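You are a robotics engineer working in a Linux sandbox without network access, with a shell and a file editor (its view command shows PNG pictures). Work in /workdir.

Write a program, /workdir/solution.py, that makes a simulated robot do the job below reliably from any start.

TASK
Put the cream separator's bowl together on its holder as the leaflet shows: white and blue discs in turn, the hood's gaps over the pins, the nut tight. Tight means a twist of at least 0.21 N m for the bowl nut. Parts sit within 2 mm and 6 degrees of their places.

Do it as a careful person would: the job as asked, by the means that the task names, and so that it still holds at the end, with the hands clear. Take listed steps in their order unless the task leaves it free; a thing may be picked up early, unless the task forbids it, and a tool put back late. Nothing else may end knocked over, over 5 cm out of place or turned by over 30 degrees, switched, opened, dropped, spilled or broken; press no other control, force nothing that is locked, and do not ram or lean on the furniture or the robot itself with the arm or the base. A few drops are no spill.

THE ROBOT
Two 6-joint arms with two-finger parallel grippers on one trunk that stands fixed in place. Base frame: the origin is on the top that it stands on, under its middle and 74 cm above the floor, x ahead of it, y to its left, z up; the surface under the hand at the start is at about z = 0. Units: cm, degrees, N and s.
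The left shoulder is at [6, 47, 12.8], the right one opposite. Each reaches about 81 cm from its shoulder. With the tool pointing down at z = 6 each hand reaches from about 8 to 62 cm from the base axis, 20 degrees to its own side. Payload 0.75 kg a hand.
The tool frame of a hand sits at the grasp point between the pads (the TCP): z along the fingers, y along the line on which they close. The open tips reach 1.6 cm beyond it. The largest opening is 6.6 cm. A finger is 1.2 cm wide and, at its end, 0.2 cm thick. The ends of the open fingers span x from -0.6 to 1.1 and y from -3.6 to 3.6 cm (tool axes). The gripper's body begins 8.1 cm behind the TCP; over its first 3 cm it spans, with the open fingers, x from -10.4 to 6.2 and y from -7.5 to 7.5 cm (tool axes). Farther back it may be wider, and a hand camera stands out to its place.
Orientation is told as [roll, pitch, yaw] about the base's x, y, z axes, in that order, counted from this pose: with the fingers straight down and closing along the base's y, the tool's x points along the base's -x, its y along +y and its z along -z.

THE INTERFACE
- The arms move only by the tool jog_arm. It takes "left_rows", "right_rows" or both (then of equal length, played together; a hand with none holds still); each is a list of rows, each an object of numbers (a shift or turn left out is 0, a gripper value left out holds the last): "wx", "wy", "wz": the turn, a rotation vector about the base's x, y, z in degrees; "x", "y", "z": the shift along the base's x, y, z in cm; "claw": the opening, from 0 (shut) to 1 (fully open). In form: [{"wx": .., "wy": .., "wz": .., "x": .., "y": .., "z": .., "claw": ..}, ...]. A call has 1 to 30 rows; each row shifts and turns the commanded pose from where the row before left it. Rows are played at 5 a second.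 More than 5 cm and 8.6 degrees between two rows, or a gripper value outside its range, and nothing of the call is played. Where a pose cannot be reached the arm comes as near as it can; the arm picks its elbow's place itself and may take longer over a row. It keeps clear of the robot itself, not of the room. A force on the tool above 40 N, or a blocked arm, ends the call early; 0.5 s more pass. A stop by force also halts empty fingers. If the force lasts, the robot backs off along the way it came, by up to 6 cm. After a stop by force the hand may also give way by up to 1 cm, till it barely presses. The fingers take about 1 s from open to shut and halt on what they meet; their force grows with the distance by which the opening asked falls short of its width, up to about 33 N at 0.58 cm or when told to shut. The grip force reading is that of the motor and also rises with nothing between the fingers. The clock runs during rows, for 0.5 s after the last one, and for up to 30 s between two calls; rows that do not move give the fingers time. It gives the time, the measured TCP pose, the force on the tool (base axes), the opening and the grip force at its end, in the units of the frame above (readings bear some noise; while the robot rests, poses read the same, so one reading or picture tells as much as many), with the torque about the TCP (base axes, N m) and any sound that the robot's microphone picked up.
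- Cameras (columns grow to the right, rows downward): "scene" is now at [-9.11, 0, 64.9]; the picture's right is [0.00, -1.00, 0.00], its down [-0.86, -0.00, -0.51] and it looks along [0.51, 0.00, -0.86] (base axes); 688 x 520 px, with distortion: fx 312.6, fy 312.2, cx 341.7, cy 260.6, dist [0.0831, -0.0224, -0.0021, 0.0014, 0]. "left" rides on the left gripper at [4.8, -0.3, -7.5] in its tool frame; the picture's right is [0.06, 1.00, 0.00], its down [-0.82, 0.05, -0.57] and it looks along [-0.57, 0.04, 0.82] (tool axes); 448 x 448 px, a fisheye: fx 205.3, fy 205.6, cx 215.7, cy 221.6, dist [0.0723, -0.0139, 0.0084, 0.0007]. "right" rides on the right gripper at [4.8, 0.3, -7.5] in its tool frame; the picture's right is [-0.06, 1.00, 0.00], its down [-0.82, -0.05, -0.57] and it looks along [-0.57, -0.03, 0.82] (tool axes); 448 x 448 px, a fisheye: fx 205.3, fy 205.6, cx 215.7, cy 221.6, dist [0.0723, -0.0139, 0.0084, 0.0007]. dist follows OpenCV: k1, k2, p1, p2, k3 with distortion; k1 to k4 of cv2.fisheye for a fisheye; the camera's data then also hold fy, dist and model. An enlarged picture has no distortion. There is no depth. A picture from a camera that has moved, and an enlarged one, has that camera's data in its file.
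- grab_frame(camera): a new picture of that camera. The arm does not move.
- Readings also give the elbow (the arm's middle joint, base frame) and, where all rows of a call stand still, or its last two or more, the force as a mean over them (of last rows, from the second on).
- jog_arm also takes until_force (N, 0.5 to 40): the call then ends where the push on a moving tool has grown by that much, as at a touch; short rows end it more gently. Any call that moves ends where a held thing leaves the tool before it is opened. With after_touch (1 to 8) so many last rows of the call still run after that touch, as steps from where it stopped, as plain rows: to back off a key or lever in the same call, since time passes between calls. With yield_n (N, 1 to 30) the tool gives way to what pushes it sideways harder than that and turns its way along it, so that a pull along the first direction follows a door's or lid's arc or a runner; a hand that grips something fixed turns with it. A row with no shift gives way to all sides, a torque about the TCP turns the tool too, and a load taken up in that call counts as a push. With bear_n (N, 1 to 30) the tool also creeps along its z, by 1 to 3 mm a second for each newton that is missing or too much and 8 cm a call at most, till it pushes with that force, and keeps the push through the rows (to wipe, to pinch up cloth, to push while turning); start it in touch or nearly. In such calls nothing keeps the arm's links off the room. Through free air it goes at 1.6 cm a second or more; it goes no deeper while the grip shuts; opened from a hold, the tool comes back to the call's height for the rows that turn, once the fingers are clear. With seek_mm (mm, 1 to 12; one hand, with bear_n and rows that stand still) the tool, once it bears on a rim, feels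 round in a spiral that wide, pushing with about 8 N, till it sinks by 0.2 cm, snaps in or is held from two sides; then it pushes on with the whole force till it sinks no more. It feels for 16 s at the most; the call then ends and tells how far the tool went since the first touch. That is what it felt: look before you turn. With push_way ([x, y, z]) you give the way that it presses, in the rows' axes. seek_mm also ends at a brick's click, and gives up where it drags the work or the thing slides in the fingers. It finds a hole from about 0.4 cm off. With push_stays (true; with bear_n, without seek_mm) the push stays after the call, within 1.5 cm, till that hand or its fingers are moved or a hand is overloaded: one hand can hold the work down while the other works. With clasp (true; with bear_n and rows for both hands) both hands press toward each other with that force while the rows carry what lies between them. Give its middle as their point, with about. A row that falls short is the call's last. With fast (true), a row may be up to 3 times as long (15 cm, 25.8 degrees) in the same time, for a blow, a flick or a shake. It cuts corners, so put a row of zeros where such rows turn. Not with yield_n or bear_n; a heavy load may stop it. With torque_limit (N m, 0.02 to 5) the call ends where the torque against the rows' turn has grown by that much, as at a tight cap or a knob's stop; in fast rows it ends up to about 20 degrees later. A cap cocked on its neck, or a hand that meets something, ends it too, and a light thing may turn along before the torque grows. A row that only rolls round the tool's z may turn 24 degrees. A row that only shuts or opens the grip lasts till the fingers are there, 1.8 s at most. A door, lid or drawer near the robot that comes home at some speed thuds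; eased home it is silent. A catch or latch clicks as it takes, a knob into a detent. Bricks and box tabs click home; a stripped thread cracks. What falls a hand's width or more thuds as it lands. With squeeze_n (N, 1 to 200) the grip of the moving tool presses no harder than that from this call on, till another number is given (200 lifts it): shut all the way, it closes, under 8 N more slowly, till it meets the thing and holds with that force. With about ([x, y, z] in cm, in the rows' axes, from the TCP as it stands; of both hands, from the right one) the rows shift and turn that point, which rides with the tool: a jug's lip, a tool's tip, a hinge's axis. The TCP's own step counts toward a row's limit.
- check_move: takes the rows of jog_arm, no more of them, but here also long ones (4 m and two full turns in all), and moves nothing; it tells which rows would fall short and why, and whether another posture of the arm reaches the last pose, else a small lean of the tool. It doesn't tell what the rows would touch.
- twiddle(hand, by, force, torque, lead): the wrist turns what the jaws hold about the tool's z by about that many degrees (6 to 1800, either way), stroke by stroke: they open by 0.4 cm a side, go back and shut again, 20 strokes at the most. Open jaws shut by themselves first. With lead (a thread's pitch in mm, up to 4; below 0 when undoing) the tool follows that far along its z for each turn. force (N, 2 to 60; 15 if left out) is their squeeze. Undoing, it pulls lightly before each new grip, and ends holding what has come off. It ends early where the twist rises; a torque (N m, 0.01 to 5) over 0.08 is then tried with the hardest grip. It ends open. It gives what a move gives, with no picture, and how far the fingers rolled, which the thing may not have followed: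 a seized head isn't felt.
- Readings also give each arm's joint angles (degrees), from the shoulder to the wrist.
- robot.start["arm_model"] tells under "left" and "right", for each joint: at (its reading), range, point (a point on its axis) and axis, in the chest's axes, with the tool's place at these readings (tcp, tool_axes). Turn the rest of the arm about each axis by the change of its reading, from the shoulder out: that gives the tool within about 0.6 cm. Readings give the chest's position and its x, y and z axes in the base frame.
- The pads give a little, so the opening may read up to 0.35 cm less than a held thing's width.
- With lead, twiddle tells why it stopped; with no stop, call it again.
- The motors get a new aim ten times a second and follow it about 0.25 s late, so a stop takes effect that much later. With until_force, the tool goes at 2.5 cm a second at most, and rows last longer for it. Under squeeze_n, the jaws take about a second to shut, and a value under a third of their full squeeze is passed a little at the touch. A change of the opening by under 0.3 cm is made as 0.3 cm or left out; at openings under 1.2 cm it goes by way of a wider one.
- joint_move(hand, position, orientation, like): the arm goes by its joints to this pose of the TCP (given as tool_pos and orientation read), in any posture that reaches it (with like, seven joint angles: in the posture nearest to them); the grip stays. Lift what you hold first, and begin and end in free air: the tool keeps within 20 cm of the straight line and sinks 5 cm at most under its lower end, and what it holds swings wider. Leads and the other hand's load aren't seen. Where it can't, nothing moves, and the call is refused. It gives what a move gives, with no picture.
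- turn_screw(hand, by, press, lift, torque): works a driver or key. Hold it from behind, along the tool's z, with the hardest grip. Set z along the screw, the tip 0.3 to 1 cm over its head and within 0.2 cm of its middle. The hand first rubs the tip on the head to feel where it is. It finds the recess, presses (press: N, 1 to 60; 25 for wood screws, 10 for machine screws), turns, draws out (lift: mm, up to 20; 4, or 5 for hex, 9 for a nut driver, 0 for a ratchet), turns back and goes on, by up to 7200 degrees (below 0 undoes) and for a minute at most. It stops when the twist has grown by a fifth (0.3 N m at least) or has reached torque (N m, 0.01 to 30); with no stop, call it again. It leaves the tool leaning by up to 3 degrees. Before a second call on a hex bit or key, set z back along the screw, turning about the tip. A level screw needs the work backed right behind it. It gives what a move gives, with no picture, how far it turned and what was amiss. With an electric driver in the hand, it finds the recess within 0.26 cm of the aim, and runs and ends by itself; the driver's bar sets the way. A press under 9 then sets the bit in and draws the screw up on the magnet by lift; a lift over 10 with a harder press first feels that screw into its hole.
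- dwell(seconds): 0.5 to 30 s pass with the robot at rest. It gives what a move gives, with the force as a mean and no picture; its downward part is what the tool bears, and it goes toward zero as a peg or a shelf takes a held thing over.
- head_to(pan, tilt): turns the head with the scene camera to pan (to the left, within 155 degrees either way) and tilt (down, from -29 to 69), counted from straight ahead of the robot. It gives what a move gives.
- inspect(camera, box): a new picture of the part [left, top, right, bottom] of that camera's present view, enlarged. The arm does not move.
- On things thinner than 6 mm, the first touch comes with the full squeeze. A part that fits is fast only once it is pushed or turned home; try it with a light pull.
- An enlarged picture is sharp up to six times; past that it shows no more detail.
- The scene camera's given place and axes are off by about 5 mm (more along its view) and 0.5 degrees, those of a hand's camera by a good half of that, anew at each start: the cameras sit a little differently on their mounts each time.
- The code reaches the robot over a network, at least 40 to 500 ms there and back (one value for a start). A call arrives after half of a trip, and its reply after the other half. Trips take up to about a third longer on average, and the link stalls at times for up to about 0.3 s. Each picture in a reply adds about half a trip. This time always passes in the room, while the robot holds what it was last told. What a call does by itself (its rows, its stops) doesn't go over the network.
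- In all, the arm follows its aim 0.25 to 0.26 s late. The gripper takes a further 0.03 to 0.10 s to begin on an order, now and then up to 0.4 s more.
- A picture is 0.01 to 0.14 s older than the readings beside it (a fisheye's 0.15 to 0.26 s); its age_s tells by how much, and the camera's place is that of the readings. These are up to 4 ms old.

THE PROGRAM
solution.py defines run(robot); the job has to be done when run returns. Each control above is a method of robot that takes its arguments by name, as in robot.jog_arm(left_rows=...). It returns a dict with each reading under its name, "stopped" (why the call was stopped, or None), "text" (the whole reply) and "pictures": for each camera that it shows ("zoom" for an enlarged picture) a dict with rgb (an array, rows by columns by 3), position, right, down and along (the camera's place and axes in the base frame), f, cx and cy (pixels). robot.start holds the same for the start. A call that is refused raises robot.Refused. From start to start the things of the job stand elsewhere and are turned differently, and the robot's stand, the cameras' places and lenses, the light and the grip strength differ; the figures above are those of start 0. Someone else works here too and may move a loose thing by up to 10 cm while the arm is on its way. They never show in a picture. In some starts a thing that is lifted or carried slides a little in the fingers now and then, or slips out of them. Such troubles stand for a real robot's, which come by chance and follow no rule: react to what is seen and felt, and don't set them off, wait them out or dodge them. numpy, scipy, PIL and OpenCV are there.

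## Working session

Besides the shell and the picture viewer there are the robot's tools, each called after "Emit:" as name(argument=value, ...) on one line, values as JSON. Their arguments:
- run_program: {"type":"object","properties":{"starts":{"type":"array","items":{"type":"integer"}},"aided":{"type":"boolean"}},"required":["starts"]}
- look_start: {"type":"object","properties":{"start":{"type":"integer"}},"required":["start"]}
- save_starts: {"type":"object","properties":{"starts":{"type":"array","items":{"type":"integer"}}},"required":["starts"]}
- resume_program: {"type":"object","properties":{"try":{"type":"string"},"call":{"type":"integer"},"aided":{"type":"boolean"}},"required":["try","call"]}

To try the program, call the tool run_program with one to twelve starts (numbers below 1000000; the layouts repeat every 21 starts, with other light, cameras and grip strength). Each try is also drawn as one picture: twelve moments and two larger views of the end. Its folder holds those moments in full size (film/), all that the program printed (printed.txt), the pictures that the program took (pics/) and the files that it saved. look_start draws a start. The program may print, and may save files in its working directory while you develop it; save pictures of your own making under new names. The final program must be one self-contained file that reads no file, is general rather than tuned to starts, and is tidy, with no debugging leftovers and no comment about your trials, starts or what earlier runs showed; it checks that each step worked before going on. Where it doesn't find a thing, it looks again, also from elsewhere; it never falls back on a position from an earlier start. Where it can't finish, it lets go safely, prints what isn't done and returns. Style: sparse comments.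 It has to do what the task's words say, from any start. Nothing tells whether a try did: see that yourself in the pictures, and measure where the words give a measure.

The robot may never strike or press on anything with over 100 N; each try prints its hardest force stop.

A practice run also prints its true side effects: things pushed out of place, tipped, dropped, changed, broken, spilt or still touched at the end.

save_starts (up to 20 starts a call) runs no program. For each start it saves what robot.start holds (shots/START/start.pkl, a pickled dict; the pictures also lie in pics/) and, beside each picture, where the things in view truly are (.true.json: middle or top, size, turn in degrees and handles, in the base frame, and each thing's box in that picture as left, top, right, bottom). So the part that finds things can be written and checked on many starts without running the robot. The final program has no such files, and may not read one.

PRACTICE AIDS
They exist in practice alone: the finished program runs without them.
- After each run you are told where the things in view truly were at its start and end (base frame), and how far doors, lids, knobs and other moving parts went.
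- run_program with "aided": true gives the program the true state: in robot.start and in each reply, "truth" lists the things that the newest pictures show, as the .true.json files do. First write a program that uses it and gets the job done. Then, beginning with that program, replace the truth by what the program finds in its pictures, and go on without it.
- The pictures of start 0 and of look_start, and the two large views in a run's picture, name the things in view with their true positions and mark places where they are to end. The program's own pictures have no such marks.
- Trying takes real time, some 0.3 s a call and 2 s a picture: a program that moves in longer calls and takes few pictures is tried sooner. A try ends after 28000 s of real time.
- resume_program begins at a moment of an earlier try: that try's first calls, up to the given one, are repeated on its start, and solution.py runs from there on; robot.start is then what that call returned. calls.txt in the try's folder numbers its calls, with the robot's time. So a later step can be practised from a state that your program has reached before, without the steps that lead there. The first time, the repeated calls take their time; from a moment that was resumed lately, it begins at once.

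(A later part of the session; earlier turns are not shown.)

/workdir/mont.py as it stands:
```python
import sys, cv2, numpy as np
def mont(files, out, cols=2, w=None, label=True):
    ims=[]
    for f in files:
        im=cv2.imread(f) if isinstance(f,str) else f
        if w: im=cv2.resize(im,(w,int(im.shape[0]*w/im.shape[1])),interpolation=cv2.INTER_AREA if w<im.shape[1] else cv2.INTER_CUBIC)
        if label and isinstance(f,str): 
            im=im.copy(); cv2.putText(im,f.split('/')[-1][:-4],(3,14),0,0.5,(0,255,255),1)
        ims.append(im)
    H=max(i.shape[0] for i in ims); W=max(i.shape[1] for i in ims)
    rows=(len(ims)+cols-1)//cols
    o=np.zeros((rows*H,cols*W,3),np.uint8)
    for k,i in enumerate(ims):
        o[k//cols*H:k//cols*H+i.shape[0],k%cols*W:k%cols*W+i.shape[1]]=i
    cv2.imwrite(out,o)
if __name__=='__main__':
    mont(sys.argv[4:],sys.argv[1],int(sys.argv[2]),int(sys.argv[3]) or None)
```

```bash
cd /workdir && cat src/c_view.py
```

```text
# ------------------------------------------------------------------ seeing

def ramp(values, zero, one):
    return np.clip((values - zero) / (one - zero), 0, 1)


class View:
    """A picture with its lens and its camera's pose."""

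    def __init__(self, picture):
        self.rgb, self.model, self.dist = picture["rgb"], picture.get("model"), picture.get("dist")
        self.f = np.array([picture["f"], picture.get("fy", picture["f"])])
        self.c = np.array([picture["cx"], picture["cy"]])
        u, _, v = np.linalg.svd(np.array([picture[k] for k in ("right", "down", "along")]).T)
        self.T = frame(u @ v, picture["position"])
        self.hand = np.eye(4)
        self.soft = cv2.GaussianBlur(self.rgb.astype(np.float32), (0, 0), 0.6)
        self.tone = np.sqrt(self.soft + 8)
        self.slopes, self.tints = {}, {}

    def project(self, X):
        P = (X - self.T[:3, 3]) @ self.T[:3, :3]
        if self.model == "fisheye":
            r = np.maximum(np.hypot(P[..., 0], P[..., 1]), 1e-9)
            t, k = np.arctan2(r, P[..., 2]), self.dist
            q = np.minimum(t * t, 3)
            t = t * (1 + q * (k[0] + q * (k[1] + q * (k[2] + q * k[3]))))
            return P[..., :2] * (t / r)[..., None] * self.f + self.c
        x, y = (P[..., k] / np.maximum(P[..., 2], 1e-3) for k in (0, 1))
        if self.model == "radial":
            k1, k2, p1, p2, k3 = self.dist
            q = np.minimum(x * x + y * y, 2.5)
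            g = 1 + q * (k1 + q * (k2 + q * k3))
            x, y = (x * g + 2 * p1 * x * y + p2 * (q + 2 * x * x),
                    y * g + 2 * p2 * x * y + p1 * (q + 2 * y * y))
        return np.stack([x, y], -1) * self.f + self.c

    def ground(self, uv, z):
        """Where the ray through a pixel meets the level z."""
        d = (np.asarray(uv, float) - self.c) / self.f
        for _ in range(12):
            t = norm(d) + 1e-9
            way = self.T[:3, :3] @ (np.r_[d * np.sin(t) / t, np.cos(t)] if self.model == "fisheye" else np.r_[d, 1])
            d = d + 0.7 * (uv - self.project(self.T[:3, 3] + way)) / self.f
        return self.T[:3, 3] + way * (z - self.T[2, 3]) / way[2]

    def shows(self, uv, margin=4):
        h, w = self.rgb.shape[:2]
        ok = (uv > margin).all(-1) & (uv[..., 0] < w - margin) & (uv[..., 1] < h - margin)
        if self.model == "fisheye":
            ok &= norm((uv - self.c) / self.f, axis=-1) < 1.17
        return ok

    @staticmethod
    def sample(image, uv):
        flat = np.clip(uv, -9, 9999).reshape(-1, 2).astype(np.float32)
        grid = np.resize(flat, (len(flat) // 512 + 1, 512, 2))
        out = cv2.remap(image, grid, None, cv2.INTER_LINEAR, borderMode=cv2.BORDER_REPLICATE)
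        return out.reshape(-1, *image.shape[2:])[:len(flat)].reshape(*uv.shape[:-1], *image.shape[2:])

    def agreement(self, uv, n, blur):
        """How far the picture has an edge across n at each of these pixels, from -1 to 1."""
        if blur not in self.slopes:
            gx, gy = (cv2.Sobel(self.tone, cv2.CV_32F, a, 1 - a) / 8 for a in (1, 0))
            field = np.dstack([(gx * gx - gy * gy).sum(2), 2 * (gx * gy).sum(2), (gx * gx + gy * gy).sum(2)])
            field = cv2.GaussianBlur(field, (0, 0), 0.7)
            field = field[..., :2] / (field[..., 2:] + 0.08)
            self.slopes[blur] = cv2.GaussianBlur(field, (0, 0), blur) if blur else field
        g = self.sample(self.slopes[blur], uv)
        return g[..., 0] * (n[..., 0] ** 2 - n[..., 1] ** 2) + g[..., 1] * 2 * n[..., 0] * n[..., 1]

    def tint(self, colour):
        """How far each pixel has this colour, from 0 to 1."""
        if not self.tints:
            c = np.log(self.soft + 6)
            red, blue, light = c[..., 0] - c[..., 1], c[..., 2] - c[..., 1], c.mean(2)
            light = light - np.median(light[light > 3.6])
            grey = ramp(blue - red, 0.45, 0.25)
            self.tints = {"brass": ramp(blue, -0.5, -0.75), "blue": ramp(blue - red, 0.25, 0.5),
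                          "red": ramp(red, 0.6, 0.85) * ramp(blue, -0.9, -0.6), "black": ramp(light, -0.4, -0.8),
                          "white": ramp(blue - red, -0.38, -0.22) * ramp(light, -0.4, 0) * grey,
                          "steel": ramp(blue - red + 0.3 * light, -0.5, 0.1) * ramp(light, -0.8, -0.3) * grey}
        return self.tints[colour]

    def scale(self, p):
        return self.f[0] / norm(p - self.T[:3, 3])

    def crossings(self, uv, n, reach):
        """Offsets and strengths of the edges met along the normals."""
        s = np.arange(-reach - 1, reach + 1.01, 0.5)
        line = uv[:, None] + n[:, None] * s[:, None]
        side = np.c_[-n[:, 1], n[:, 0]][:, None]
        left, mid, right = (self.sample(self.tone, line + k * side) for k in (-1.2, 0, 1.2))
        tone = (left + mid + right) / 3
        g = norm(tone[:, 2:] - tone[:, :-2], axis=2)
        along = norm(left - right, axis=2)[:, 2:-2] / 2.4
        a, b, c = g[:, :-2], g[:, 1:-1], g[:, 2:]
        strength = np.where((b >= a) & (b > c) & (b > 1.5 * along), b, 0)
        return s[2:-2] + np.clip(0.25 * (a - c) / np.minimum(a - 2 * b + c, -1e-6), -0.3, 0.3), strength

    def place(self, body):
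        return self.T @ self.hand @ body.T if body.held else body.T

    def outline(self, body, others=(), pitch=3.0):
        """The body's edge points that show: in its own frame, their directions and edge numbers."""
        T, eye = self.place(body), self.T[:3, 3]
        X, D, E = body.shape.edges(apply(inv(T), eye), self.f[0], pitch)
        W = apply(T, X)
        ok = self.shows(self.project(W))
        for other in others:
            if other is not body and ok.any():
                back = inv(self.place(other))
                ok[ok] = ~blocked(other.shape.solids, apply(back, W[ok]), apply(back, eye), 0.08)
        return X[ok], D[ok], E[ok]

    def normals(self, T, X, D):
        uv = self.project(apply(T, X))
        t = unit(self.project(apply(T, X + 0.01 * D)) - uv)
        return uv, np.stack([t[..., 1], -t[..., 0]], -1)


def fit(view, bodies, camera=None, cover=(), reaches=(5, 4, 3, 2, 2, 1.5)):
    """Moves the bodies, and the camera if its sigma is given, till their edges meet the picture's."""
    everything = [*bodies, *cover]
    start = [b.T.copy() for b in bodies] + [view.T.copy()]
    sigma = np.concatenate([b.sigma for b in bodies] + [np.zeros(6) if camera is None else camera])
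    prior = 1 / np.maximum(sigma, 1e-6) ** 2
    normal = np.diag(prior)
    for turn, reach in enumerate(reaches):
        if turn % 2 == 0:
            marks = [view.outline(b, everything) for b in bodies]
            owner = np.concatenate([np.full(len(m[0]), k) for k, m in enumerate(marks)])
            if not len(owner):
                break
        uv, n = map(np.vstack, zip(*(view.normals(view.place(b), *m[:2]) for b, m in zip(bodies, marks))))
        offsets, strength = view.crossings(uv, n, reach)
        merit = np.minimum(strength, 1.5) ** 0.7 * (strength > 0.12)
        for scale in (0.6 * reach, 0.4 * reach, 0.3 * reach):
            W = np.vstack([apply(view.place(b), m[0]) for b, m in zip(bodies, marks)])
            now = view.project(W)
            miss = offsets - ((now - uv) * n).sum(1)[:, None]
            weight = merit / (1 + (miss / scale) ** 2) ** 2
            pick = np.arange(len(W)), weight.argmax(1)
            miss, weight = miss[pick], weight[pick] * 2
            g = np.stack([((view.project(W + e) - now) * n).sum(1) for e in np.eye(3) * 1e-3], 1) * 1e3
            J = np.zeros((len(W), len(prior)))
            for k, b in enumerate(bodies):
                i = owner == k
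                axes = (view.T @ view.hand)[:3, :3] if b.held else np.eye(3)
                J[i, 6 * k:6 * k + 6] = np.c_[np.cross(W[i] - view.place(b)[:3, 3], g[i]) @ axes, g[i] @ axes]
                if not b.held:
                    J[i, -6:] = -np.c_[np.cross(W[i] - view.T[:3, 3], g[i]), g[i]]
            drift = np.concatenate([gap(T, T0) for T, T0 in zip([b.T for b in bodies] + [view.T], start)])
            normal = J.T @ (J * weight[:, None]) + np.diag(prior)
            step = np.linalg.solve(normal, J.T @ (weight * miss) - prior * drift).reshape(-1, 6)
            for b, s in zip([*bodies, view], step):
                b.T = nudged(b.T, s)
    doubt = np.sqrt(np.diag(inv(normal))).reshape(-1, 6)
    for k, b in enumerate(bodies):
        mine = owner == k
        b.seen, b.doubt = mine.sum(), doubt[k]
        b.support = np.mean((abs(miss[mine]) < 0.8) & (weight[mine] > 0.05)) if b.seen else 0.0
    return doubt[-1]


def grid(*axes):
    return np.stack(np.meshgrid(*axes, indexing="ij"), -1).reshape(-1, len(axes))


def span(half, step):
    return np.arange(-round(half / step), round(half / step) + 1) * step


def scan(view, W, D, pivot, steps, blur):
    """The agreement of edge points with the picture after each of these steps about the pivot."""
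    n = view.normals(np.eye(4), W, D)[1]
    scores = []
    for part in np.array_split(steps, len(steps) * len(W) // 200000 + 1):
        R = Rotation.from_rotvec(part[:, :3]).as_matrix().transpose(0, 2, 1)
        P = (W - pivot) @ R + pivot + part[:, None, 3:]
        uv = view.project(P)
        if abs(steps[:, :3]).max() > 0.2:
            t = unit(view.project(P + 0.01 * D @ R) - uv)
            n = np.stack([t[..., 1], -t[..., 0]], -1)
        scores.append(view.agreement(uv, n, blur).mean(1))
    return np.concatenate(scores)


def edge_points(view, bodies, others, most=250):
    marks = [(view.place(b), *view.outline(b, others)[:2]) for b in bodies]
    W, D = np.vstack([apply(T, X) for T, X, _ in marks]), np.vstack([D @ T[:3, :3].T for T, _, D in marks])
    keep = np.linspace(0, len(W) - 1, min(most, len(W))).astype(int)
    return W[keep], D[keep]


def shift_camera(view, bodies, others, steps, blur=1.0):
    W, D = edge_points(view, bodies, others)
    if len(W) > 10:
        step = steps[scan(view, W, D, view.T[:3, 3], steps, blur).argmax()]
        R = rot(-step[:3])
        view.T = frame(R @ view.T[:3, :3], view.T[:3, 3] - R @ step[3:])


def shift_body(view, body, others, steps, blur=1.0):
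    W, D = edge_points(view, [body], others, 150)
    if len(W) > 10:
        T = view.place(body)
        T = nudged(T, steps[scan(view, W, D, T[:3, 3], steps, blur).argmax()])
        body.T = inv(view.T @ view.hand) @ T if body.held else T


def shifts(level, step, height=0.0, rise=0.4):
    return grid([0], [0], [0], span(level, step), span(level, step), span(height, rise))


def turn_body(view, body, others, angles):
    """Turns a body about its own axis to where its straight edges show best; gives the lead over other turns."""
    start, scores, first = body.T, [], len(body.shape.circles)
    for angle in angles:
        body.T = start @ upright((0, 0, 0), angle)
        X, D, E = view.outline(body, others, 2.0)
        uv, n = view.normals(view.place(body), X, D)
        mine = (E >= first) & (E < first + len(body.shape.lines))
        mine[mine] = ~((norm(uv[mine, None] - uv[~mine], axis=2) < 3.5) & (abs(n[mine] @ n[~mine].T) > 0.8)).any(1)
        X, uv, n = X[mine], uv[mine], n[mine]
        contrast = norm(view.sample(view.tone, uv + 1.5 * n) - view.sample(view.tone, uv - 1.5 * n), axis=1)
        merit = view.agreement(uv, n, 0) * np.minimum(contrast, 1.5)
        sides = np.bincount(2 * (X[:, 0] > 0) + (X[:, 1] > 0), merit, 4).reshape(2, 2)
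        scores.append((1.5 * sides.min(1).sum() + 0.25 * sides.sum()) / np.sqrt(len(uv) + 10))
    scores, best = np.array(scores), np.argmax(scores)
    body.T = start @ upright((0, 0, 0), angles[best])
    rivals = scores[abs(wrap(angles - angles[best], body.kind.period if body.kind else np.pi)) > rad(9)]
    return scores[best] - rivals.max() if len(rivals) else scores[best]


def likeness(view, body, others=()):
    """How well a body's edges and colour agree with the picture; about 0 for chance and 1 at best."""
    T, kind = view.place(body), body.kind
    X, D, _ = view.outline(body, others)
    if len(X) < 12:
        return 0.0
    edges = view.agreement(*view.normals(T, X, D), 0).mean()
    if kind is None or kind.colour == "steel":
        return edges
    skin = apply(T, kind.skin)
    for other in (body, *others):
        back = inv(view.place(other))
        skin = skin[~blocked(other.shape.solids, apply(back, skin), apply(back, view.T[:3, 3]), -0.15)]
    if len(skin) < 2:
        return edges * (T[2, 2] < 0.3)
    return edges * ramp(view.sample(view.tint(kind.colour), view.project(skin)).mean(), 0.1, 0.45)


def blobs(view, kind, level, count):
    """Pixels where a patch of about the kind's size and colour lies over the bench."""
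    size = kind.radius * view.scale(view.ground(np.array(view.rgb.shape[1::-1]) / 2, 0)) / 2
    small = cv2.resize(view.tint(kind.colour), None, fx=0.5, fy=0.5, interpolation=cv2.INTER_AREA)
    if kind.shape is RING:
        wide = cv2.morphologyEx(small, cv2.MORPH_OPEN, np.ones((int(size / 3) + 3,) * 2))
        peak = cv2.GaussianBlur(small - cv2.dilate(wide, np.ones((5, 5))), (0, 0), 0.8 * size)
    else:
        peak = cv2.GaussianBlur(small, (0, 0), 0.6 * size) - 0.8 * cv2.GaussianBlur(small, (0, 0), 1.5 * size)
    tops = np.argwhere((peak >= cv2.dilate(peak, np.ones((int(size) + 2,) * 2))) & (peak > 0.02))
    found = []
    for v, u in sorted(tops, key=lambda top: -peak[tuple(top)]):
        uv = np.array([u, v]) * 2 + 0.5
        p = view.ground(uv, level + kind.middle[2])
        if view.shows(uv) and -8 < p[0] < 72 and abs(p[1]) < 76 and norm(view.project(p) - uv) < 3:
            found.append((peak[v, u], uv, p))
        if len(found) == count:
            break
    return found


def attitudes(kind, tilts):
    yaws = np.arange(0, kind.period, rad(12 if kind.shape is NUT else 5)) if kind.shape in (NUT, HOLDER) else [0]
    out = []
    for tilt in rad(tilts):
        count = max(1, round(30 * np.sin(tilt)))
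        for a in np.arange(count) * 2 * np.pi / count:
            out += [rot([tilt * np.cos(a), tilt * np.sin(a), 0]) @ rot(UP * yaw) for yaw in yaws]
    return out


def rough_pose(view, kind, uv, level, turns, others):
    """The best of these attitudes for a thing that rests on the level near a pixel, and its score."""
    best, half = (-1, None), 0.5 + kind.radius * (1.1 if kind.shape is RING else 0.7)
    steps = shifts(half, max(0.2, half / 16))
    for R in turns:
        height = level - ((kind.bulk - kind.middle) @ R.T)[:, 2].min()
        middle = view.ground(uv, height)
        body = Body(kind.shape, frame(R, middle - R @ kind.middle), kind=kind)
        W, D = edge_points(view, [body], others, 70)
        if len(W) > 12:
            scores = scan(view, W, D, middle, steps, max(1, round(view.scale(middle) * max(0.13, half / 25))))
            if scores.max() > best[0]:
                body.T = nudged(body.T, steps[scores.argmax()])
                best = scores.max(), body
    return best


def refine(view, body, others, tilt):
    """Brings a body that is roughly right onto the picture's edges."""
    steps = grid(*[span(rad(tilt), rad(2))] * 2, [0], *[span(0.3, 0.1)] * 2, [0])
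    steps[:, 3:] -= np.cross(steps[:, :3], view.place(body)[:3, :3] @ body.kind.middle)
    shift_body(view, body, others, steps)
    fit(view, [body], None, others, (3, 2))
    if body.kind.period:
        body.lead = turn_body(view, body, others, np.arange(0, body.kind.period, rad(2)))
    fit(view, [body], None, others, (3, 2, 2, 1.5))


def find(views, kind, level=0.0, tilts=(0,), count=1, known=(), covers=()):
    """The things of a kind that show best in these views, each with its likeness as its support."""
    spots = sorted(((*blob, view) for view in views for blob in blobs(view, kind, level, count + 8)),
                   key=lambda spot: -spot[0])
    chosen, turns = [], attitudes(kind, tilts)
    for _, uv, p, view in spots:
        margin = min(*uv, *(view.rgb.shape[1::-1] - uv)) / view.scale(p)
        twin = [c for c in chosen if norm(c[0] - p) < 2.5]
        if twin and twin[0][1] < min(margin, kind.radius + 3):
            twin[0][1:] = margin, uv, view
        elif not twin and len(chosen) < 2 * count + 8 and all(norm((p - b.p)[:2]) > 2 for b in known):
            chosen.append([p, margin, uv, view])
    rough = [(*rough_pose(view, kind, uv, level, turns, covers), view) for _, _, uv, view in chosen]
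    found = []
    for _, body, view in sorted(rough, key=lambda r: -r[0])[:count + 4]:
        if body is not None:
            body.sigma = spread(4 if len(tilts) > 1 else 0.3, 3, 0.5, 0.15)
            refine(view, body, covers, 6 if len(tilts) > 1 else 0)
            body.support, body.view = likeness(view, body, covers), view
            found.append(body)
    best = []
    for body in sorted(found, key=lambda b: -b.support):
        if all(norm((body.p - b.p)[:2]) > 2.5 for b in best):
            best.append(body)
    return best[:count]
```

```bash
cd /workdir && cat src/d_arm.py && cat devlog.py && cat dev.py && cat sc.py
```

```text
# -------------------------------------------------------------------- arms

JOINTS = [0, 1, 3, 4, 5, 6]
ROW_KEYS = ("wx", "wy", "wz", "x", "y", "z")
DOWN = np.diag([-1.0, 1.0, -1.0])
FULL_OPENING = 6.6
TIP = 1.6
# How far each joint trails its command, in degrees: always, and per cm of the hand's lever.
FRICTION = np.array([0.22, 0.1, 0.42, 0.09, 0.08, 0.2])
LOAD_FRICTION = np.array([0, 0.013, 0, 0, 0, 0])
LOAD_SAG = np.array([0, 0.025, 0.023, 0, 0, 0])


class Trouble(Exception):
    """A step did not work."""


def heading(yaw, lean=0.0):
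    """The tool pointing down and leaning toward yaw by so many degrees, its camera behind."""
    return rot(UP * yaw) @ rot([0, -rad(lean), 0]) @ DOWN


def raised(T, height):
    return frame(T[:3, :3], T[:3, 3] + UP * height)


def eased(length, step):
    """Shares of a way, row by row, that start and end gently."""
    t = np.linspace(0, 1, int(np.ceil(1.5 * length / step + 1.5)) + 1)[1:]
    return t * t * (3 - 2 * t)


class Arm:
    """An arm that is moved by true poses; it learns its friction and its readings' error."""

    def __init__(self, robot, side):
        self.robot, self.side = robot, side
        start, model = robot.start, robot.start["arm_model"][side]
        chest = frame(np.array(start["chest axes"]).T, start["chest position"])
        self.axes = unit(np.array(model["axis"])[JOINTS] @ chest[:3, :3].T)
        self.points = apply(chest, np.array(model["point"])[JOINTS])
        self.shoulder = self.points[1]
        self.zero, self.range = np.array(model["at"])[JOINTS], np.array(model["range"])[JOINTS]
        self.first = self.pose_in(start)
        self.read(start)
        self.sag, self.friction = np.zeros(6), FRICTION.copy()
        self.command = self.forward(self.q + 0.7 * self.band(self.q)[0])[0]
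        self.offset = self.usual_offset = np.zeros(6)
        self.held = None
        self.mount = self.find_mount(View(start["pictures"][side]))

    def pose_in(self, reply):
        turn = Rotation.from_euler("xyz", reply[self.side + "_orientation"], degrees=True)
        return frame(turn.as_matrix() @ DOWN, reply[self.side + "_tool_pos"])

    def read(self, reply):
        angles = np.array(reply[self.side + "_joint angles"])[JOINTS]
        self.q = self.inverse(self.pose_in(reply), angles)
        self.opening = reply[self.side + "_opening"]
        self.reply = reply

    def find_mount(self, view):
        """The camera's pose in the tool's frame, from the fingertips' edges."""
        view.T = inv(self.first) @ view.T
        tips = Body(fingers(self.opening)[1], np.eye(4), np.zeros(6))
        shift_camera(view, [tips], [], shifts(0.6, 0.06, 0.6, 0.15), 0.7)
        fit(view, [tips], spread(0.2, 0.2, 0.25, 0.25), reaches=(3, 2, 2, 1.5))
        return view.T

    def forward(self, q):
        T, axes, points = np.eye(4), [], []
        for axis, point, angle in zip(self.axes, self.points, rad(q - self.zero)):
            axes.append(T[:3, :3] @ axis)
            points.append(apply(T, point))
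            R = rot(axis * angle)
            T = T @ frame(R, point - R @ point)
        T = T @ self.first
        return T, rad(np.c_[axes, np.cross(axes, T[:3, 3] - np.array(points))].T)

    def inverse(self, T, q):
        for _ in range(25):
            F, J = self.forward(q)
            step = np.linalg.solve(J.T @ J + 1e-9 * np.eye(6), J.T @ gap(T, F))
            q = q + step / max(1, abs(step).max() / 25)
            if abs(step).max() < 0.01:
                break
        return q

    @property
    def T(self):
        return self.forward(self.q + self.offset)[0]

    def seen_at(self, T):
        self.offset = self.inverse(T, self.q) - self.q

    def bearing(self, p):
        return np.arctan2(p[1] - self.shoulder[1], p[0] - self.shoulder[0])

    def stretch(self, T):
        """The distance from shoulder to wrist at this pose of the tool."""
        return norm(apply(T @ inv(self.first), self.points[4]) - self.shoulder)

    # Ways are lists of true poses, one for each row.

    def line(self, A, B, step=2.0):
        d = gap(B, A)
        return [nudged(A, d * s) for s in eased(max(norm(d[3:]), deg(norm(d[:3])) * step / 6), step)]

    def arc(self, A, B, step=3.5):
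        """The way round the shoulder."""
        ends = []
        for T in (A, B):
            bearing, level = self.bearing(T[:3, 3]), T[:3, :3] @ DOWN
            twist = wrap(yaw_of(level) - bearing)
            lean = rotvec(rot(-UP * (bearing + twist)) @ level)
            ends.append(np.r_[bearing, twist, lean, norm((T[:3, 3] - self.shoulder)[:2]), T[2, 3]])
        a, d = ends[0], ends[1] - ends[0]
        length = norm([d[0] * max(ends[0][5], ends[1][5]), d[5], d[6]])
        turn = deg(max(norm([d[0] + d[1], *d[2:5]]), abs(d[1])))
        way = []
        for s in eased(max(length, turn * step / 7.5), step):
            bearing, twist, *lean, radius, z = a + d * s
            p = self.shoulder[:2] + radius * np.array([np.cos(bearing), np.sin(bearing)])
            way.append(frame(rot(UP * (bearing + twist)) @ rot(lean) @ DOWN, (*p, z)))
        return way

    def band(self, q):
        """The middle and half the width of the band of commands that leave the joints at q."""
        T, J = self.forward(q)
        lever = deg(J[5] - 12 * np.cross(J[:3].T, T[:3, 2])[:, 2])
        return self.sag + LOAD_SAG * lever, self.friction + LOAD_FRICTION * abs(lever)

    def rows_for(self, way):
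        """Rows that lead the joints by their friction, the joints' last aim and their last directions."""
        q, command, rows = self.q, self.command, []
        middle, half = self.band(q)
        lead = np.clip((self.inverse(command, q) - q - middle) / half, -1, 1)
        for T in way:
            aim = self.inverse(T, q + self.offset) - self.offset
            middle, half = self.band(aim)
            lead = np.clip(lead + 15 * (aim - q) / half, -1, 1)
            q = aim
            step = gap(self.forward(q + middle + lead * half)[0], command)
            command = nudged(command, step)
            parts = int(max(norm(step[3:]) / 4.9, deg(norm(step[:3])) / 8.5)) + 1
            rows += [dict(zip(ROW_KEYS, map(float, np.r_[deg(step[:3]), step[3:]] / parts)))] * parts
        return rows, q, lead

    def jog(self, rows, **options):
        for k in range(0, len(rows), 30):
            part = rows[k:k + 30]
            self.read(self.robot.jog_arm(**{self.side + "_rows": part}, **options))
            for row in part:
                step = np.array([row.get(key, 0.0) for key in ROW_KEYS])
                self.command = nudged(self.command, np.r_[rad(step[:3]), step[3:]])
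            if self.reply["stopped"]:
                self.command = self.pose_in(self.reply)
                return False
        return True

    def follow(self, way, free=True, opening=None):
        rows, aim, lead = self.rows_for(way)
        if opening is not None:
            rows[0] = dict(rows[0], claw=opening / FULL_OPENING)
        if not self.jog(rows + [{"z": 0.0}]):
            raise Trouble(f"the {self.side} arm was stopped: {self.reply['stopped']}")
        if free:
            miss = np.clip(aim - self.q, -2, 2) * abs(lead)
            self.sag += np.where(abs(miss) > 0.5, 0.7, 0.45) * miss
            self.friction = np.clip(self.friction + 0.12 * np.clip(miss, -0.3, 0.3) * lead, 0.03, 1)

    def move(self, T, step=2.0, free=True):
        self.follow(self.line(self.T, T, step), free)

    def settle(self, T, within=0.06, tries=4):
        for _ in range(tries):
            if self.distance(T) < within:
                break
            self.move(T)

    def distance(self, T):
        d = gap(T, self.T)
        return norm(np.r_[d[:3] * 6, d[3:]])

    def claw(self, opening, force=None):
        options = {"squeeze_n": force} if force else {}
        self.jog([{"claw": opening / FULL_OPENING}, {"z": 0.0}], **options)

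    # The hand's camera.

    def view(self, picture):
        view = View(picture)
        view.T, view.hand = self.T @ self.mount, inv(self.mount)
        return view

    def picture(self):
        return self.view(self.robot.grab_frame(camera=self.side)["pictures"][self.side])

    def enlarged(self, view, points, margin=12):
        uv = view.project(points)
        middle, half = (uv.min(0) + uv.max(0)) / 2, max(np.ptp(uv, axis=0).max() / 2 + margin, 38)
        size = view.rgb.shape[0]
        half = min(half, size / 2)
        corner = np.clip(middle - half, 0, size - 2 * half)
        box = [int(v) for v in (*corner, *(corner + 2 * half))]
        return self.view(self.robot.inspect(camera=self.side, box=box)["pictures"]["zoom"])

    def cover(self):
        return Body(fingers(self.opening)[0], np.eye(4), np.zeros(6), held=True)


# ---- development only
import pickle,time
LOG=[]
np.set_printoptions(precision=2,suppress=True,linewidth=170)
def log(tag,**k): LOG.append(dict(tag=tag,**k))
def dump(): pickle.dump(LOG,open('log.pkl','wb'))
class Spy:
    def __init__(s,robot,replay=None):
        s.robot=robot; s.start=robot.start; s.Refused=robot.Refused; s.old=[]
        if replay:
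            L=pickle.load(open(f'/workdir/runs/{replay[0]}/log.pkl','rb')); s.start=L[0]['r']; s.old=[l for l in L if l['tag']=='call' and l['n']<=replay[1]]
        s.truth=s.start.get('truth'); s.n=0; s.t=0; log('start',r=s.start)
    def __getattr__(s,name):
        f=getattr(s.robot,name)
        def g(**k):
            if s.n<len(s.old):
                assert s.old[s.n]['name']==name,(s.n,name); r=s.old[s.n]['r']
            else: r=f(**k)
            s.n+=1; s.t=r.get('t',s.t)
            if r.get('pictures'): s.truth=r.get('truth'); s.pic=len(LOG)
            log('call',name=name,k=k,r=r,n=s.n); return r
        return g
_follow=Arm.follow
def follow(s,way,free=True,**k):
    rows,aim,lead=s.rows_for(way); q0=s.q.copy(); sag=s.sag.copy(); fr=s.friction.copy(); c0=s.inverse(s.command,s.q)
    try: _follow(s,way,free,**k)
    finally: log('move',side=s.side,q0=q0,c0=c0,aim=aim,lead=lead,q=s.q.copy(),c=s.inverse(s.command,s.q),sag=sag,fr=fr,free=free,n=len(rows),miss=gap(way[-1],s.T),held=s.held and s.held.name,T=s.T)
Arm.follow=follow
import glob,pickle,json,sys
for _f in sorted(glob.glob('/workdir/src/[a-e]_*.py')): exec(compile(open(_f).read(),_f,'exec'))
from mont import mont
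np.set_printoptions(precision=2,suppress=True,linewidth=170)
def draw(v,bodies,cover=(),z=2,gamma=.8,crop=None):
    im=cv2.resize((255*(v.rgb[...,::-1]/255.)**gamma).astype(np.uint8),None,fx=z,fy=z,interpolation=cv2.INTER_CUBIC)
    al=[]
    for b in bodies:
        X,D,E=v.outline(b,[*bodies,*cover])
        if not len(X): continue
        uv=v.project(apply(v.place(b),X)); al.append(uv)
        for u in uv: cv2.circle(im,tuple(np.round(((u+.5)*z-.5)*8).astype(int)),6,(255,0,255) if b.held else (0,255,0),-1,cv2.LINE_AA,3)
    if crop is not None:
        c=(v.project(np.array(crop[0],float))*z).astype(int); h=crop[1]
        im=cv2.getRectSubPix(im,(2*h,2*h),(float(c[0]),float(c[1])))
    return im
def ori(o): return Rotation.from_euler('xyz',o,degrees=True).as_matrix()@np.diag([-1.,1,-1])
def shapefit(make,p0,obs,sig,reaches=(5,4,3,3,2,2,2),free=None):
    """obs: list of (view, fn(shape)->(bodies, index of body, camera sigma, cover))"""
    p=np.array(p0,float)
    for reach in reaches:
        A=np.diag(1/np.array(sig)**2); B=-A@(p-p0)
        for v,bodies,idx,cam,cover in obs:
            for i in idx: bodies[i].shape=make(p)
            fit(v,bodies,cam,cover,(reach,reach))
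            for i in idx:
                b=bodies[i]; T=v.place(b); eye=apply(inv(T),v.T[:3,3])
                X,D,E=v.outline(b,[*bodies,*cover])
                if len(X)<5: continue
                uv,n=v.normals(T,X,D); off,st=v.crossings(uv,n,reach)
                w=np.minimum(st,1.5)**.7*(st>.12)/(1+(off/(.4*reach))**2)**2; k=np.arange(len(X)),w.argmax(1); off,w=off[k],w[k]
                J=[]
                for j in range(len(p)):
                    s=make(p+1e-3*np.eye(len(p))[j]); s.solids=[]
                    X1,_,E1=s.edges(eye,v.f[0]); d=norm(X[:,None]-X1[None],axis=2)+9*(E[:,None]!=E1[None]); X1=X1[d.argmin(1)]
                    J.append(np.where(d.min(1)<.01,((v.project(apply(T,X1))-uv)*n).sum(1)*1e3,0))
                J=np.array(J).T
                if free is not None:
                    W=apply(T,X); g=np.stack([((v.project(W+e)-uv)*n).sum(1) for e in np.eye(3)*1e-3],1)*1e3
                    K=np.c_[np.cross(W-T[:3,3],g),g][:,free]; J=J-K@np.linalg.lstsq(K*np.sqrt(w)[:,None],J*np.sqrt(w)[:,None],rcond=1e-6)[0]
                A+=J.T@(J*w[:,None]); B+=J.T@(w*off)
        p=p+np.linalg.solve(A,B)
    return p,np.sqrt(np.diag(inv(A)))
from dev import *
import os
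def scene(n,run='011'):
    L=pickle.load(open(f'runs/{run}_start{n}/log.pkl','rb')); C=[l for l in L if l['tag']=='call' and l['name'] in('grab_frame','inspect')]
    V=[View(list(l['r']['pictures'].values())[0]) for l in C]
    T={}
    for l in C:
        for t in l['r']['truth']: T[t['name'],tuple(t['centre'])]=t
    return V,list(T.values())
def out(ims,cols):
    mont(ims,'pics/a.png',cols)
if os.path.exists('pics/a.png'): os.remove('pics/a.png')
STARTS=[2,3,5,6,7,9,10,11,15,16,17,18]
```

```bash
cd /workdir && cat x5.py && cat t10.py && cat t12.py
```

```text
def tru(robot,name,near=None):
    c=[t for t in robot.truth if t['name']==name]
    if near is not None: c.sort(key=lambda t:norm(np.array(t['centre'])-near))
    return c[0] if c else None
def brief(t): return t and (t['centre'],t['yaw'],t['tilt'])
def landmarks(tr,holder):
    M=[Body(HOLDER,upright([*holder,0],rad(-90)),spread(0,0,0,0),'holder')]
    ds=[t for t in tr if 'disc' in t['name']]
    for sg in (1,-1):
        d=np.array([t['centre'][:2] for t in ds if (t['centre'][1]-holder[1])*sg>0]); yaw=rad([t['yaw'] for t in ds if (t['centre'][1]-holder[1])*sg>0][0])
        c=d.mean(0)-(rot(UP*yaw)@pegs(sg).mean(0))[:2]
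        M.append(Body(board(sg),upright([*c,0],yaw),spread(0,1,.3,0),'board%d'%sg))
    return M,[Body(TOP_DISC if 'red' in t['name'] else DISC,upright([*t['centre'][:2],2]),spread(1,0,.3,.2),t['name']) for t in ds]
def turn_body(view,body,others,angles,blur=0):
    W,D=edge_points(view,[body],others,900); T=view.place(body)
    body.T=body.T@upright([0,0,0],angles[scan(view,W,D,T[:3,3],np.c_[angles[:,None]*T[:3,2],np.zeros((len(angles),3))],blur).argmax()])
def copy(b): return Body(b.shape,b.T.copy(),b.sigma,b.name,b.held)
class Job:
    tipx=.24
    def __init__(s,robot):
        s.robot=robot; s.arms={k:Arm(robot,k) for k in ('left','right')}
        s.marks,s.disks=landmarks(robot.truth,(26.5,-5)); s.holder=s.marks[0]; s.stack=[]; s.parts={}
        for name,shape,h,dy in (('bowl base',BASE,5.3,0),('sealing ring',RING,.2,0),('distributor cone',CONE,2.85,0),('bowl hood',HOOD,3.6,0),('bowl nut',NUT,.65,0)):
            t=tru(robot,name); s.parts[name]=Body(shape,upright(np.array(t['centre'])-[0,0,h],rad(t['yaw']+dy)),spread(2,3,.6,.5),name)
    def look(s,arm,part=None,wide=False,tag='',zoom=False,at=False):
        arm.offset=arm.usual_offset
        v=arm.picture(); pic=s.robot.pic; cov=[arm.cover()]; free=[b for b in (part,arm.held) if b]
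        M=[copy(b) for b in (s.marks if wide else s.marks[:1]+s.stack if at else []) if b is not part]; every=M+cov+free; T0=v.T.copy(); seen=sup=0
        if wide:
            shift_camera(v,M,every,grid(*[span(rad(6),rad(.6))]*2,span(rad(4),rad(2)),[0],[0],[0]),1.5); fit(v,M,spread(3,3,2,2),cov+free,(8,6,5,4))
            shift_camera(v,M,every,shifts(1.0,.1,.4)); d=fit(v,M,spread(1.5,1.5,1,1),cov+free); print('doubt',deg(d[:3]),d[3:])
        elif at:
            shift_camera(v,M,every,shifts(.4,.05,.15,.15),.7); fit(v,M,spread(.2,.2,.12,.08),cov+free,(3,2,2,1.5))
        if M:
            seen=sum(b.seen for b in M); sup=sum(b.seen*b.support for b in M)/max(seen,1); arm.seen_at(v.T@v.hand)
        if wide: arm.usual_offset=arm.offset
        for b in free:
            shift_body(v,b,every,shifts(*((.4,.05) if b.held else (1.2,.08)),.4,.2)); fit(v,[b],None,every)
        log('look',pic=pic,side=arm.side,cam=v.T.copy(),T0=T0,hand=v.hand,what=tag,opening=arm.opening,bodies=[(b.name,b.T.copy(),b.held,b.support,b.seen) for b in M+free],offset=arm.offset.copy(),q=arm.q.copy())
        g=gap(v.T,T0)
        txt=f'{s.robot.n} {s.robot.t:.0f}s {tag}: seen {seen} sup {sup:.2f} jump {deg(norm(g[:3])):.1f}d {norm(g[3:]):.2f}'
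        if zoom:
            for b in free:
                z=arm.enlarged(v,apply(v.place(b),v.outline(b)[0])); turn_body(z,b,every,span(rad(10),rad(.4))); fit(z,[b],None,every,(6,4,3,3,2,2))
                log('look',pic=s.robot.pic,side=arm.side,cam=z.T.copy(),T0=T0,hand=z.hand,what=tag+' zoom',opening=arm.opening,bodies=[(b.name,b.T.copy(),b.held,b.support,b.seen)],offset=arm.offset.copy(),q=arm.q.copy())
        for b in free:
            T=v.place(b); h={'bowl base':5.3,'sealing ring':.2,'distributor cone':2.85,'bowl hood':3.6,'bowl nut':.65,'red top disc':1.7}.get(b.name,1.); c=apply(T,UP*h); t=tru(s.robot,b.name,c)
            txt+=f' | {b.name} s{b.support:.2f} {c} y{deg(yaw_of(T)):.0f} t{tilt_of(T):.1f}'+(f" err {c-t['centre']} y{t['yaw']} t{t['tilt']}" if t else '')
        print(txt)
        return v
    def travel(s,arm,T,height=None,opening=None):
        arm.offset=arm.usual_offset
        A=arm.T; h=height or max(A[2,3],T[2,3]); way=[]
        A1=raised(A,max(0,h-A[2,3])); B1=raised(T,max(0,h-T[2,3]))
        if h>A[2,3]+.3: way+=arm.line(A,A1,2.5)
        else: A1=A
        way+=arm.arc(A1,B1)
        if h>T[2,3]+.01: way+=arm.line(B1,T,2.5)
        arm.follow(way,opening=opening)
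    def park(s,arm):
        sg=1 if arm.side=='left' else -1; b=rad(20*sg); p=arm.shoulder[:2]+24*np.array([np.cos(b),np.sin(b)])
        s.travel(arm,frame(heading(b),(*p,24)))
    def grip(s,part,yaw,lean,height,depth):
        R=swing(UP,part.T[:3,2])@heading(yaw,lean)
        return frame(R,apply(part.T,UP*height)-R@[s.tipx,0,TIP-depth])
    def pick(s,arm,part,yaw,lean,height,depth,above,before,after,force,zoom=False):
        G=lambda: s.grip(part,yaw,lean,height,depth)
        s.travel(arm,raised(G(),above),max(15,G()[2,3]+above),opening=before); s.look(arm,part,tag='above',zoom=zoom)
        arm.settle(raised(G(),above-.5),.12)
        arm.move(G()); s.look(arm,part,tag='at'); arm.settle(G(),.1)
        arm.claw(after,force); print('grip',arm.opening,arm.reply[arm.side+'_finger_force'],arm.reply['stopped'])
        arm.held=Body(part.shape,inv(arm.T)@part.T,np.r_[rad([3,5,3]),.25,.2,.25],part.name,True)
        if part in s.disks: s.disks.remove(part)
        arm.move(raised(arm.T,4)); s.look(arm,tag='lifted',zoom=zoom); print('grip',arm.opening,arm.reply[arm.side+'_finger_force'],arm.held.p)
    def goal(s,arm,p,yaw=None,part_yaw=None):
        H=arm.T@arm.held.T; R=swing(H[:3,2],UP)@H[:3,:3]; T=frame(R,p)
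        if part_yaw is not None: turn=wrap(part_yaw-yaw_of(T),np.pi)
        else: turn=0
        if yaw is not None:
            now=yaw_of(frame((T@inv(arm.held.T))[:3,:3]@DOWN))+turn
            turn+=wrap(yaw-now) if part_yaw is None else np.pi*np.round(wrap(yaw-now)/np.pi)
        return frame(rot(UP*turn)@R,p)@inv(arm.held.T)
    def align(s,arm,z,part_yaw=None,zoom=False,within=.07):
        p=np.r_[s.holder.p[:2],z]
        for k in range(4):
            s.look(arm,tag='align',at=True,zoom=zoom and k==0); T=s.goal(arm,p,None,part_yaw)
            d=arm.distance(T); print('   off',gap(T,arm.T)[3:],deg(gap(T,arm.T)[:3]))
            if d<within*1.5: break
            arm.settle(T,within)
    def bring(s,arm,z,part_yaw=None,clear=13.5,zoom=False):
        T=s.goal(arm,np.r_[s.holder.p[:2],z],arm.bearing(s.holder.p),part_yaw)
        s.travel(arm,T,T[2,3]+max(0,clear-z)); s.align(arm,z,part_yaw,zoom)
    def lower(s,arm,z,part_yaw=None,free=True,step=1.2):
        T=s.goal(arm,np.r_[s.holder.p[:2],z],None,part_yaw); arm.move(T,step,free); print('   lower',z,'miss',gap(T,arm.T)[3:],arm.reply[arm.side+'_wrist_force'])
    def release(s,arm,opening,z):
        b=arm.held; arm.claw(opening); arm.held=None
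        b=Body(b.shape,upright(np.r_[s.holder.p[:2],z],yaw_of(arm.T@b.T)),spread(2,3,.15,.3),b.name)
        A=arm.T; arm.move(raised(A,max(3,14.5-A[2,3])),2); T=b.T.copy(); s.look(arm,b,tag='placed',at=True); b.T=upright(T[:3,3],yaw_of(b.T)); b.sigma=spread(.2,.5,.03,.02); s.stack.append(b)
        print('TRUE',brief(tru(s.robot,b.name,b.p+UP)))
        return b
    def base(s):
        L,R=s.arms['left'],s.arms['right']; b=s.parts['bowl base']; hy=yaw_of(s.holder.T)
        yaw=L.bearing(b.p)+wrap(L.bearing(s.holder.p)-hy+yaw_of(b.T)-L.bearing(b.p),np.pi)
        s.pick(L,b,yaw,15,5,.1,7,3.5,0,25,True)
        s.bring(L,3.2,hy,8,True); s.marks[0].sigma=spread(0,0,0,0)
        s.lower(L,1.0,hy,False,.5); s.look(L,tag='in',at=True)
        b=s.release(L,3.5,1.4); s.floor=1.4; s.holder.sigma=spread(0,1,.1,.03); s.park(L)
    def ring(s):
        R=s.arms['right']; b=s.parts['sealing ring']; yaw=R.bearing(b.p); yaw+=wrap(yaw_of(b.T)+np.pi/2-yaw,np.pi)
        s.pick(R,b,yaw,0,.2,.25,3,4.4,6.0,8)
        s.bring(R,13); s.lower(R,s.floor+3.6); s.align(R,s.floor+3.2); s.lower(R,s.floor+2.15,free=False,step=.5); s.look(R,tag='down',at=True)
        s.release(R,4.4,s.floor+1.8); s.park(R)
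    def cone(s):
        L=s.arms['left']; b=s.parts['distributor cone']
        s.pick(L,b,L.bearing(b.p),20,3.6,.1,3.5,4.5,0,15)
        s.bring(L,12.4); s.lower(L,8,free=False); s.look(L,tag='mid',at=True); s.lower(L,s.floor+2.15,free=False); s.look(L,tag='down',at=True)
        s.release(L,4.5,s.floor+2.1)
    def discs(s):
        last=s.arms['left']; z=s.floor+2.2
        for k,name in enumerate(['white disc','blue disc']*4+['white disc','red top disc']):
            c=[b for b in s.disks if b.name==name]; side=lambda b:'left' if b.p[1]>s.holder.p[1] else 'right'
            b=min(c,key=lambda b:(side(b)!=last.side,norm(b.p-s.holder.p))); A=s.arms[side(b)]
            if A is not last: s.park(last)
            last=A; pass
            if 'red' in name: s.pick(A,b,A.bearing(b.p),20,2.5,.1,3.5,5,0,15)
            else: s.pick(A,b,A.bearing(b.p),20,.12,.5,3.8,6.6,0,12)
            s.bring(A,12.4); s.lower(A,z+.6,free=False,step=1.5)
            if k<2: s.look(A,tag='down',at=True)
            z=s.release(A,5 if 'red' in name else 6.6,z).p[2]+.333
        if last.side=='left': s.park(last)
    def hood(s):
        R=s.arms['right']; b=s.parts['bowl hood']; hy=yaw_of(s.holder.T)
        yaw=R.bearing(b.p)+wrap(R.bearing(s.holder.p)-hy+yaw_of(b.T)-R.bearing(b.p),np.pi); yaw-=np.pi/2; print('hood twist',deg(yaw-R.bearing(b.p)))
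        s.pick(R,b,yaw,20,6.15,.1,3,5.5,0,25,True)
        s.bring(R,12.4,hy,zoom=True); s.lower(R,s.floor+4.2,hy,False); s.look(R,tag='mid',at=True,zoom=True); s.lower(R,s.floor+1.7,hy,False,.6); s.look(R,tag='down',at=True,zoom=True)
        s.top=s.release(R,5.5,s.floor+2).p[2]+7.2
    def roll(s,R,angle,step=24,lead=0.,**k):
        n=int(np.ceil(abs(angle)/step)); z=R.command[:3,2]; row=dict(zip(ROW_KEYS,map(float,np.r_[z*angle/n,z*lead*angle/360/n])))
        q=R.q[5]; R.jog([row]*n,**k); r=R.reply
        print(f'   roll {angle:.0f} -> {R.q[5]-q:.1f} q {R.q[5]:.1f} t {r["t"]}',r['stopped'],r['right_tool_pos'],r['right_wrist_force'],r['right_wrist_torque'],R.opening,r['right_finger_force'],[l for l in r['text'].split('\n') if 'sound' in l or 'heard' in l])
    def nut(s):
        R=s.arms['right']; b=s.parts['bowl nut']; yaw=R.bearing(b.p); yaw+=wrap(yaw_of(b.T)+np.pi/2-yaw,np.pi/3); s.tipx=0
        s.pick(R,b,yaw,0,.45,.1,3,5,0,20,True)
        s.bring(R,s.floor+11,zoom=True); s.lower(R,s.floor+9.7,free=False,step=.4); s.look(R,tag='on',at=True,zoom=True)
        def see():
            s.robot.grab_frame(camera='right'); print('      nut',brief(tru(s.robot,'bowl nut')),'hood',brief(tru(s.robot,'bowl hood')))
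        def relax():
            step=gap(R.forward(R.q+R.band(R.q)[0])[0],R.command); R.jog([dict(zip(ROW_KEYS,map(float,np.r_[deg(step[:3]),step[3:]])))])
        nut=Body(NUT,R.T@R.held.T,spread(.5,4,.2,.2),'bowl nut'); R.held=None
        relax(); s.roll(R,150-R.q[5],torque_limit=.12); see(); tight=False; turned=150
        for k in range(9):
            nut.T=upright(np.r_[s.holder.p[:2],max(s.floor+9.4,nut.p[2]-.2*turned/360)],yaw_of(R.T@np.diag([-1.,1,-1,1]))+np.pi/2)
            R.claw(4.6); s.roll(R,-300 if not tight else -120); 
            for j in range(3):
                s.look(R,nut,tag='regrip',at=True,zoom=j==0)
                yaw=yaw_of(frame(R.T[:3,:3]@DOWN)); yaw+=wrap(yaw_of(nut.T)+np.pi/2-yaw,np.pi/3)
                G=frame(heading(yaw),np.r_[nut.p[:2],nut.p[2]+.4+TIP]); print('      off',gap(G,R.T)[3:],deg(gap(G,R.T)[:3]))
                if R.distance(G)<.12: break
                R.settle(G,.07)
            relax(); R.claw(0,15 if not tight else 200); print('   shut',R.opening,R.reply['right_wrist_torque'],R.reply['right_tool_pos']); q=R.q[5]
            if tight: break
            s.roll(R,300,step=12,torque_limit=.1); see(); turned=R.q[5]-q; tight=R.reply['stopped']
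        for k in range(30):
            s.roll(R,4,1)
            if k%5==4: see()
            if R.reply['right_wrist_torque'][2]>1.3 or R.opening>3.3: break
        R.held=None; R.claw(5); R.move(raised(R.T,5)); s.look(R,tag='end',at=True); s.park(R)
def run(robot):
    import sys,io; out=sys.stdout; sys.stdout=io.StringIO()
    robot=Spy(robot,('012_start0',450))
    try:
        s=Job(robot); L,R=s.arms['left'],s.arms['right']
        s.park(R)
        for A in (L,R):
            s.travel(A,frame(heading(A.bearing(s.holder.p),20),s.holder.p+UP*14),20); s.look(A,wide=True,tag='first'); print(A.offset); s.park(A)
        for step in (s.base,s.ring,s.cone,s.discs,s.hood,s.nut): sys.stdout=out if robot.n>=420 else sys.stdout; print('==',step.__name__,robot.n); step()
    finally: dump()
from sc import *
import time
N={'base':('bowl base',5.3),'cone':('distributor cone',2.85),'hood':('bowl hood',3.6),'nut':('bowl nut',.65),'ring':('sealing ring',.2),'white disc':('white disc',1),'blue disc':('blue disc',1),'top disc':('red top disc',1.7)}
A={'base':(0,(0,11,22),1),'cone':(0,(0,11,22),1),'hood':(0,(0,11),1),'nut':(0,(0,),1),'ring':(1.3,(0,),1),'white disc':(2,(0,),5),'blue disc':(2,(0,),4),'top disc':(2,(0,),1)}
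for k in sys.argv[1:]:
  print(k)
  for n in STARTS:
    V,T=scene(n); t0=time.time()
    if k in('holder','machine'):
        F=find(V[1:7] if k=='holder' else V[:1],HOLDER_KIND if k=='holder' else MACHINE_KIND,count=2); print(n,[(b.p[:2],round(deg(yaw_of(b.T))),round(b.support,2)) for b in F],'%.1fs'%(time.time()-t0)); continue
    lv,ti,c=A[k]; F=find(V[1:7],KINDS[k],lv,ti,c+1); s=f'{n:2d} {time.time()-t0:.1f}s'
    for b in F:
        m=apply(b.T,UP*N[k][1]); t=min([t for t in T if t['name']==N[k][0]],key=lambda t:norm(m-t['centre'])); e=norm((m-t['centre'])[:2])
        s+=f' | {b.support:.2f} e{e:.1f}'+(f" t{tilt_of(b.T):.0f}/{t['tilt']}" if c==1 and e<3 else '')+(f" y{deg(wrap(yaw_of(b.T)-rad(t['yaw']),b.kind.period)):.0f} L{b.lead:.1f}" if b.kind.period and e<3 else '')
    print(s)
from dev import *
K={'bowl base':'base','bowl hood':'hood','bowl nut':'nut'}
for run in ('009_start4','008_start0','008_start4','013_start0'):
    L=pickle.load(open(f'runs/{run}/log.pkl','rb'))
    for l in L:
        if l['tag']!='look' or not any(w in l['what'] for w in ('above','lifted','align zoom')): continue
        for n,T,h,*_ in l['bodies']:
            if n in K and (h or 'above' in l['what']) and n!='bowl nut':
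                r=L[l['pic']]['r']; v=View(list(r['pictures'].values())[0]); v.T=l['cam'].copy(); v.hand=l['hand']; k=KINDS[K[n]]
                b=Body(k.shape,T.copy(),spread(2,2,.2,.2),k,h); cov=[Body(fingers(l['opening'])[0],np.eye(4),held=True)]
                fit(v,[b],None,cov,(3,2)); lead=turn_body(v,b,cov,rad(np.arange(0,180,1.))); t=[t for t in r['truth'] if t['name']==n]
                print(run,L[l['pic']]['n'],l['what'],n,'%.0f lead %.1f like %.2f'%(deg(wrap(yaw_of(v.place(b))-rad(t[0]['yaw']),np.pi)),lead,likeness(v,b,cov)))
```

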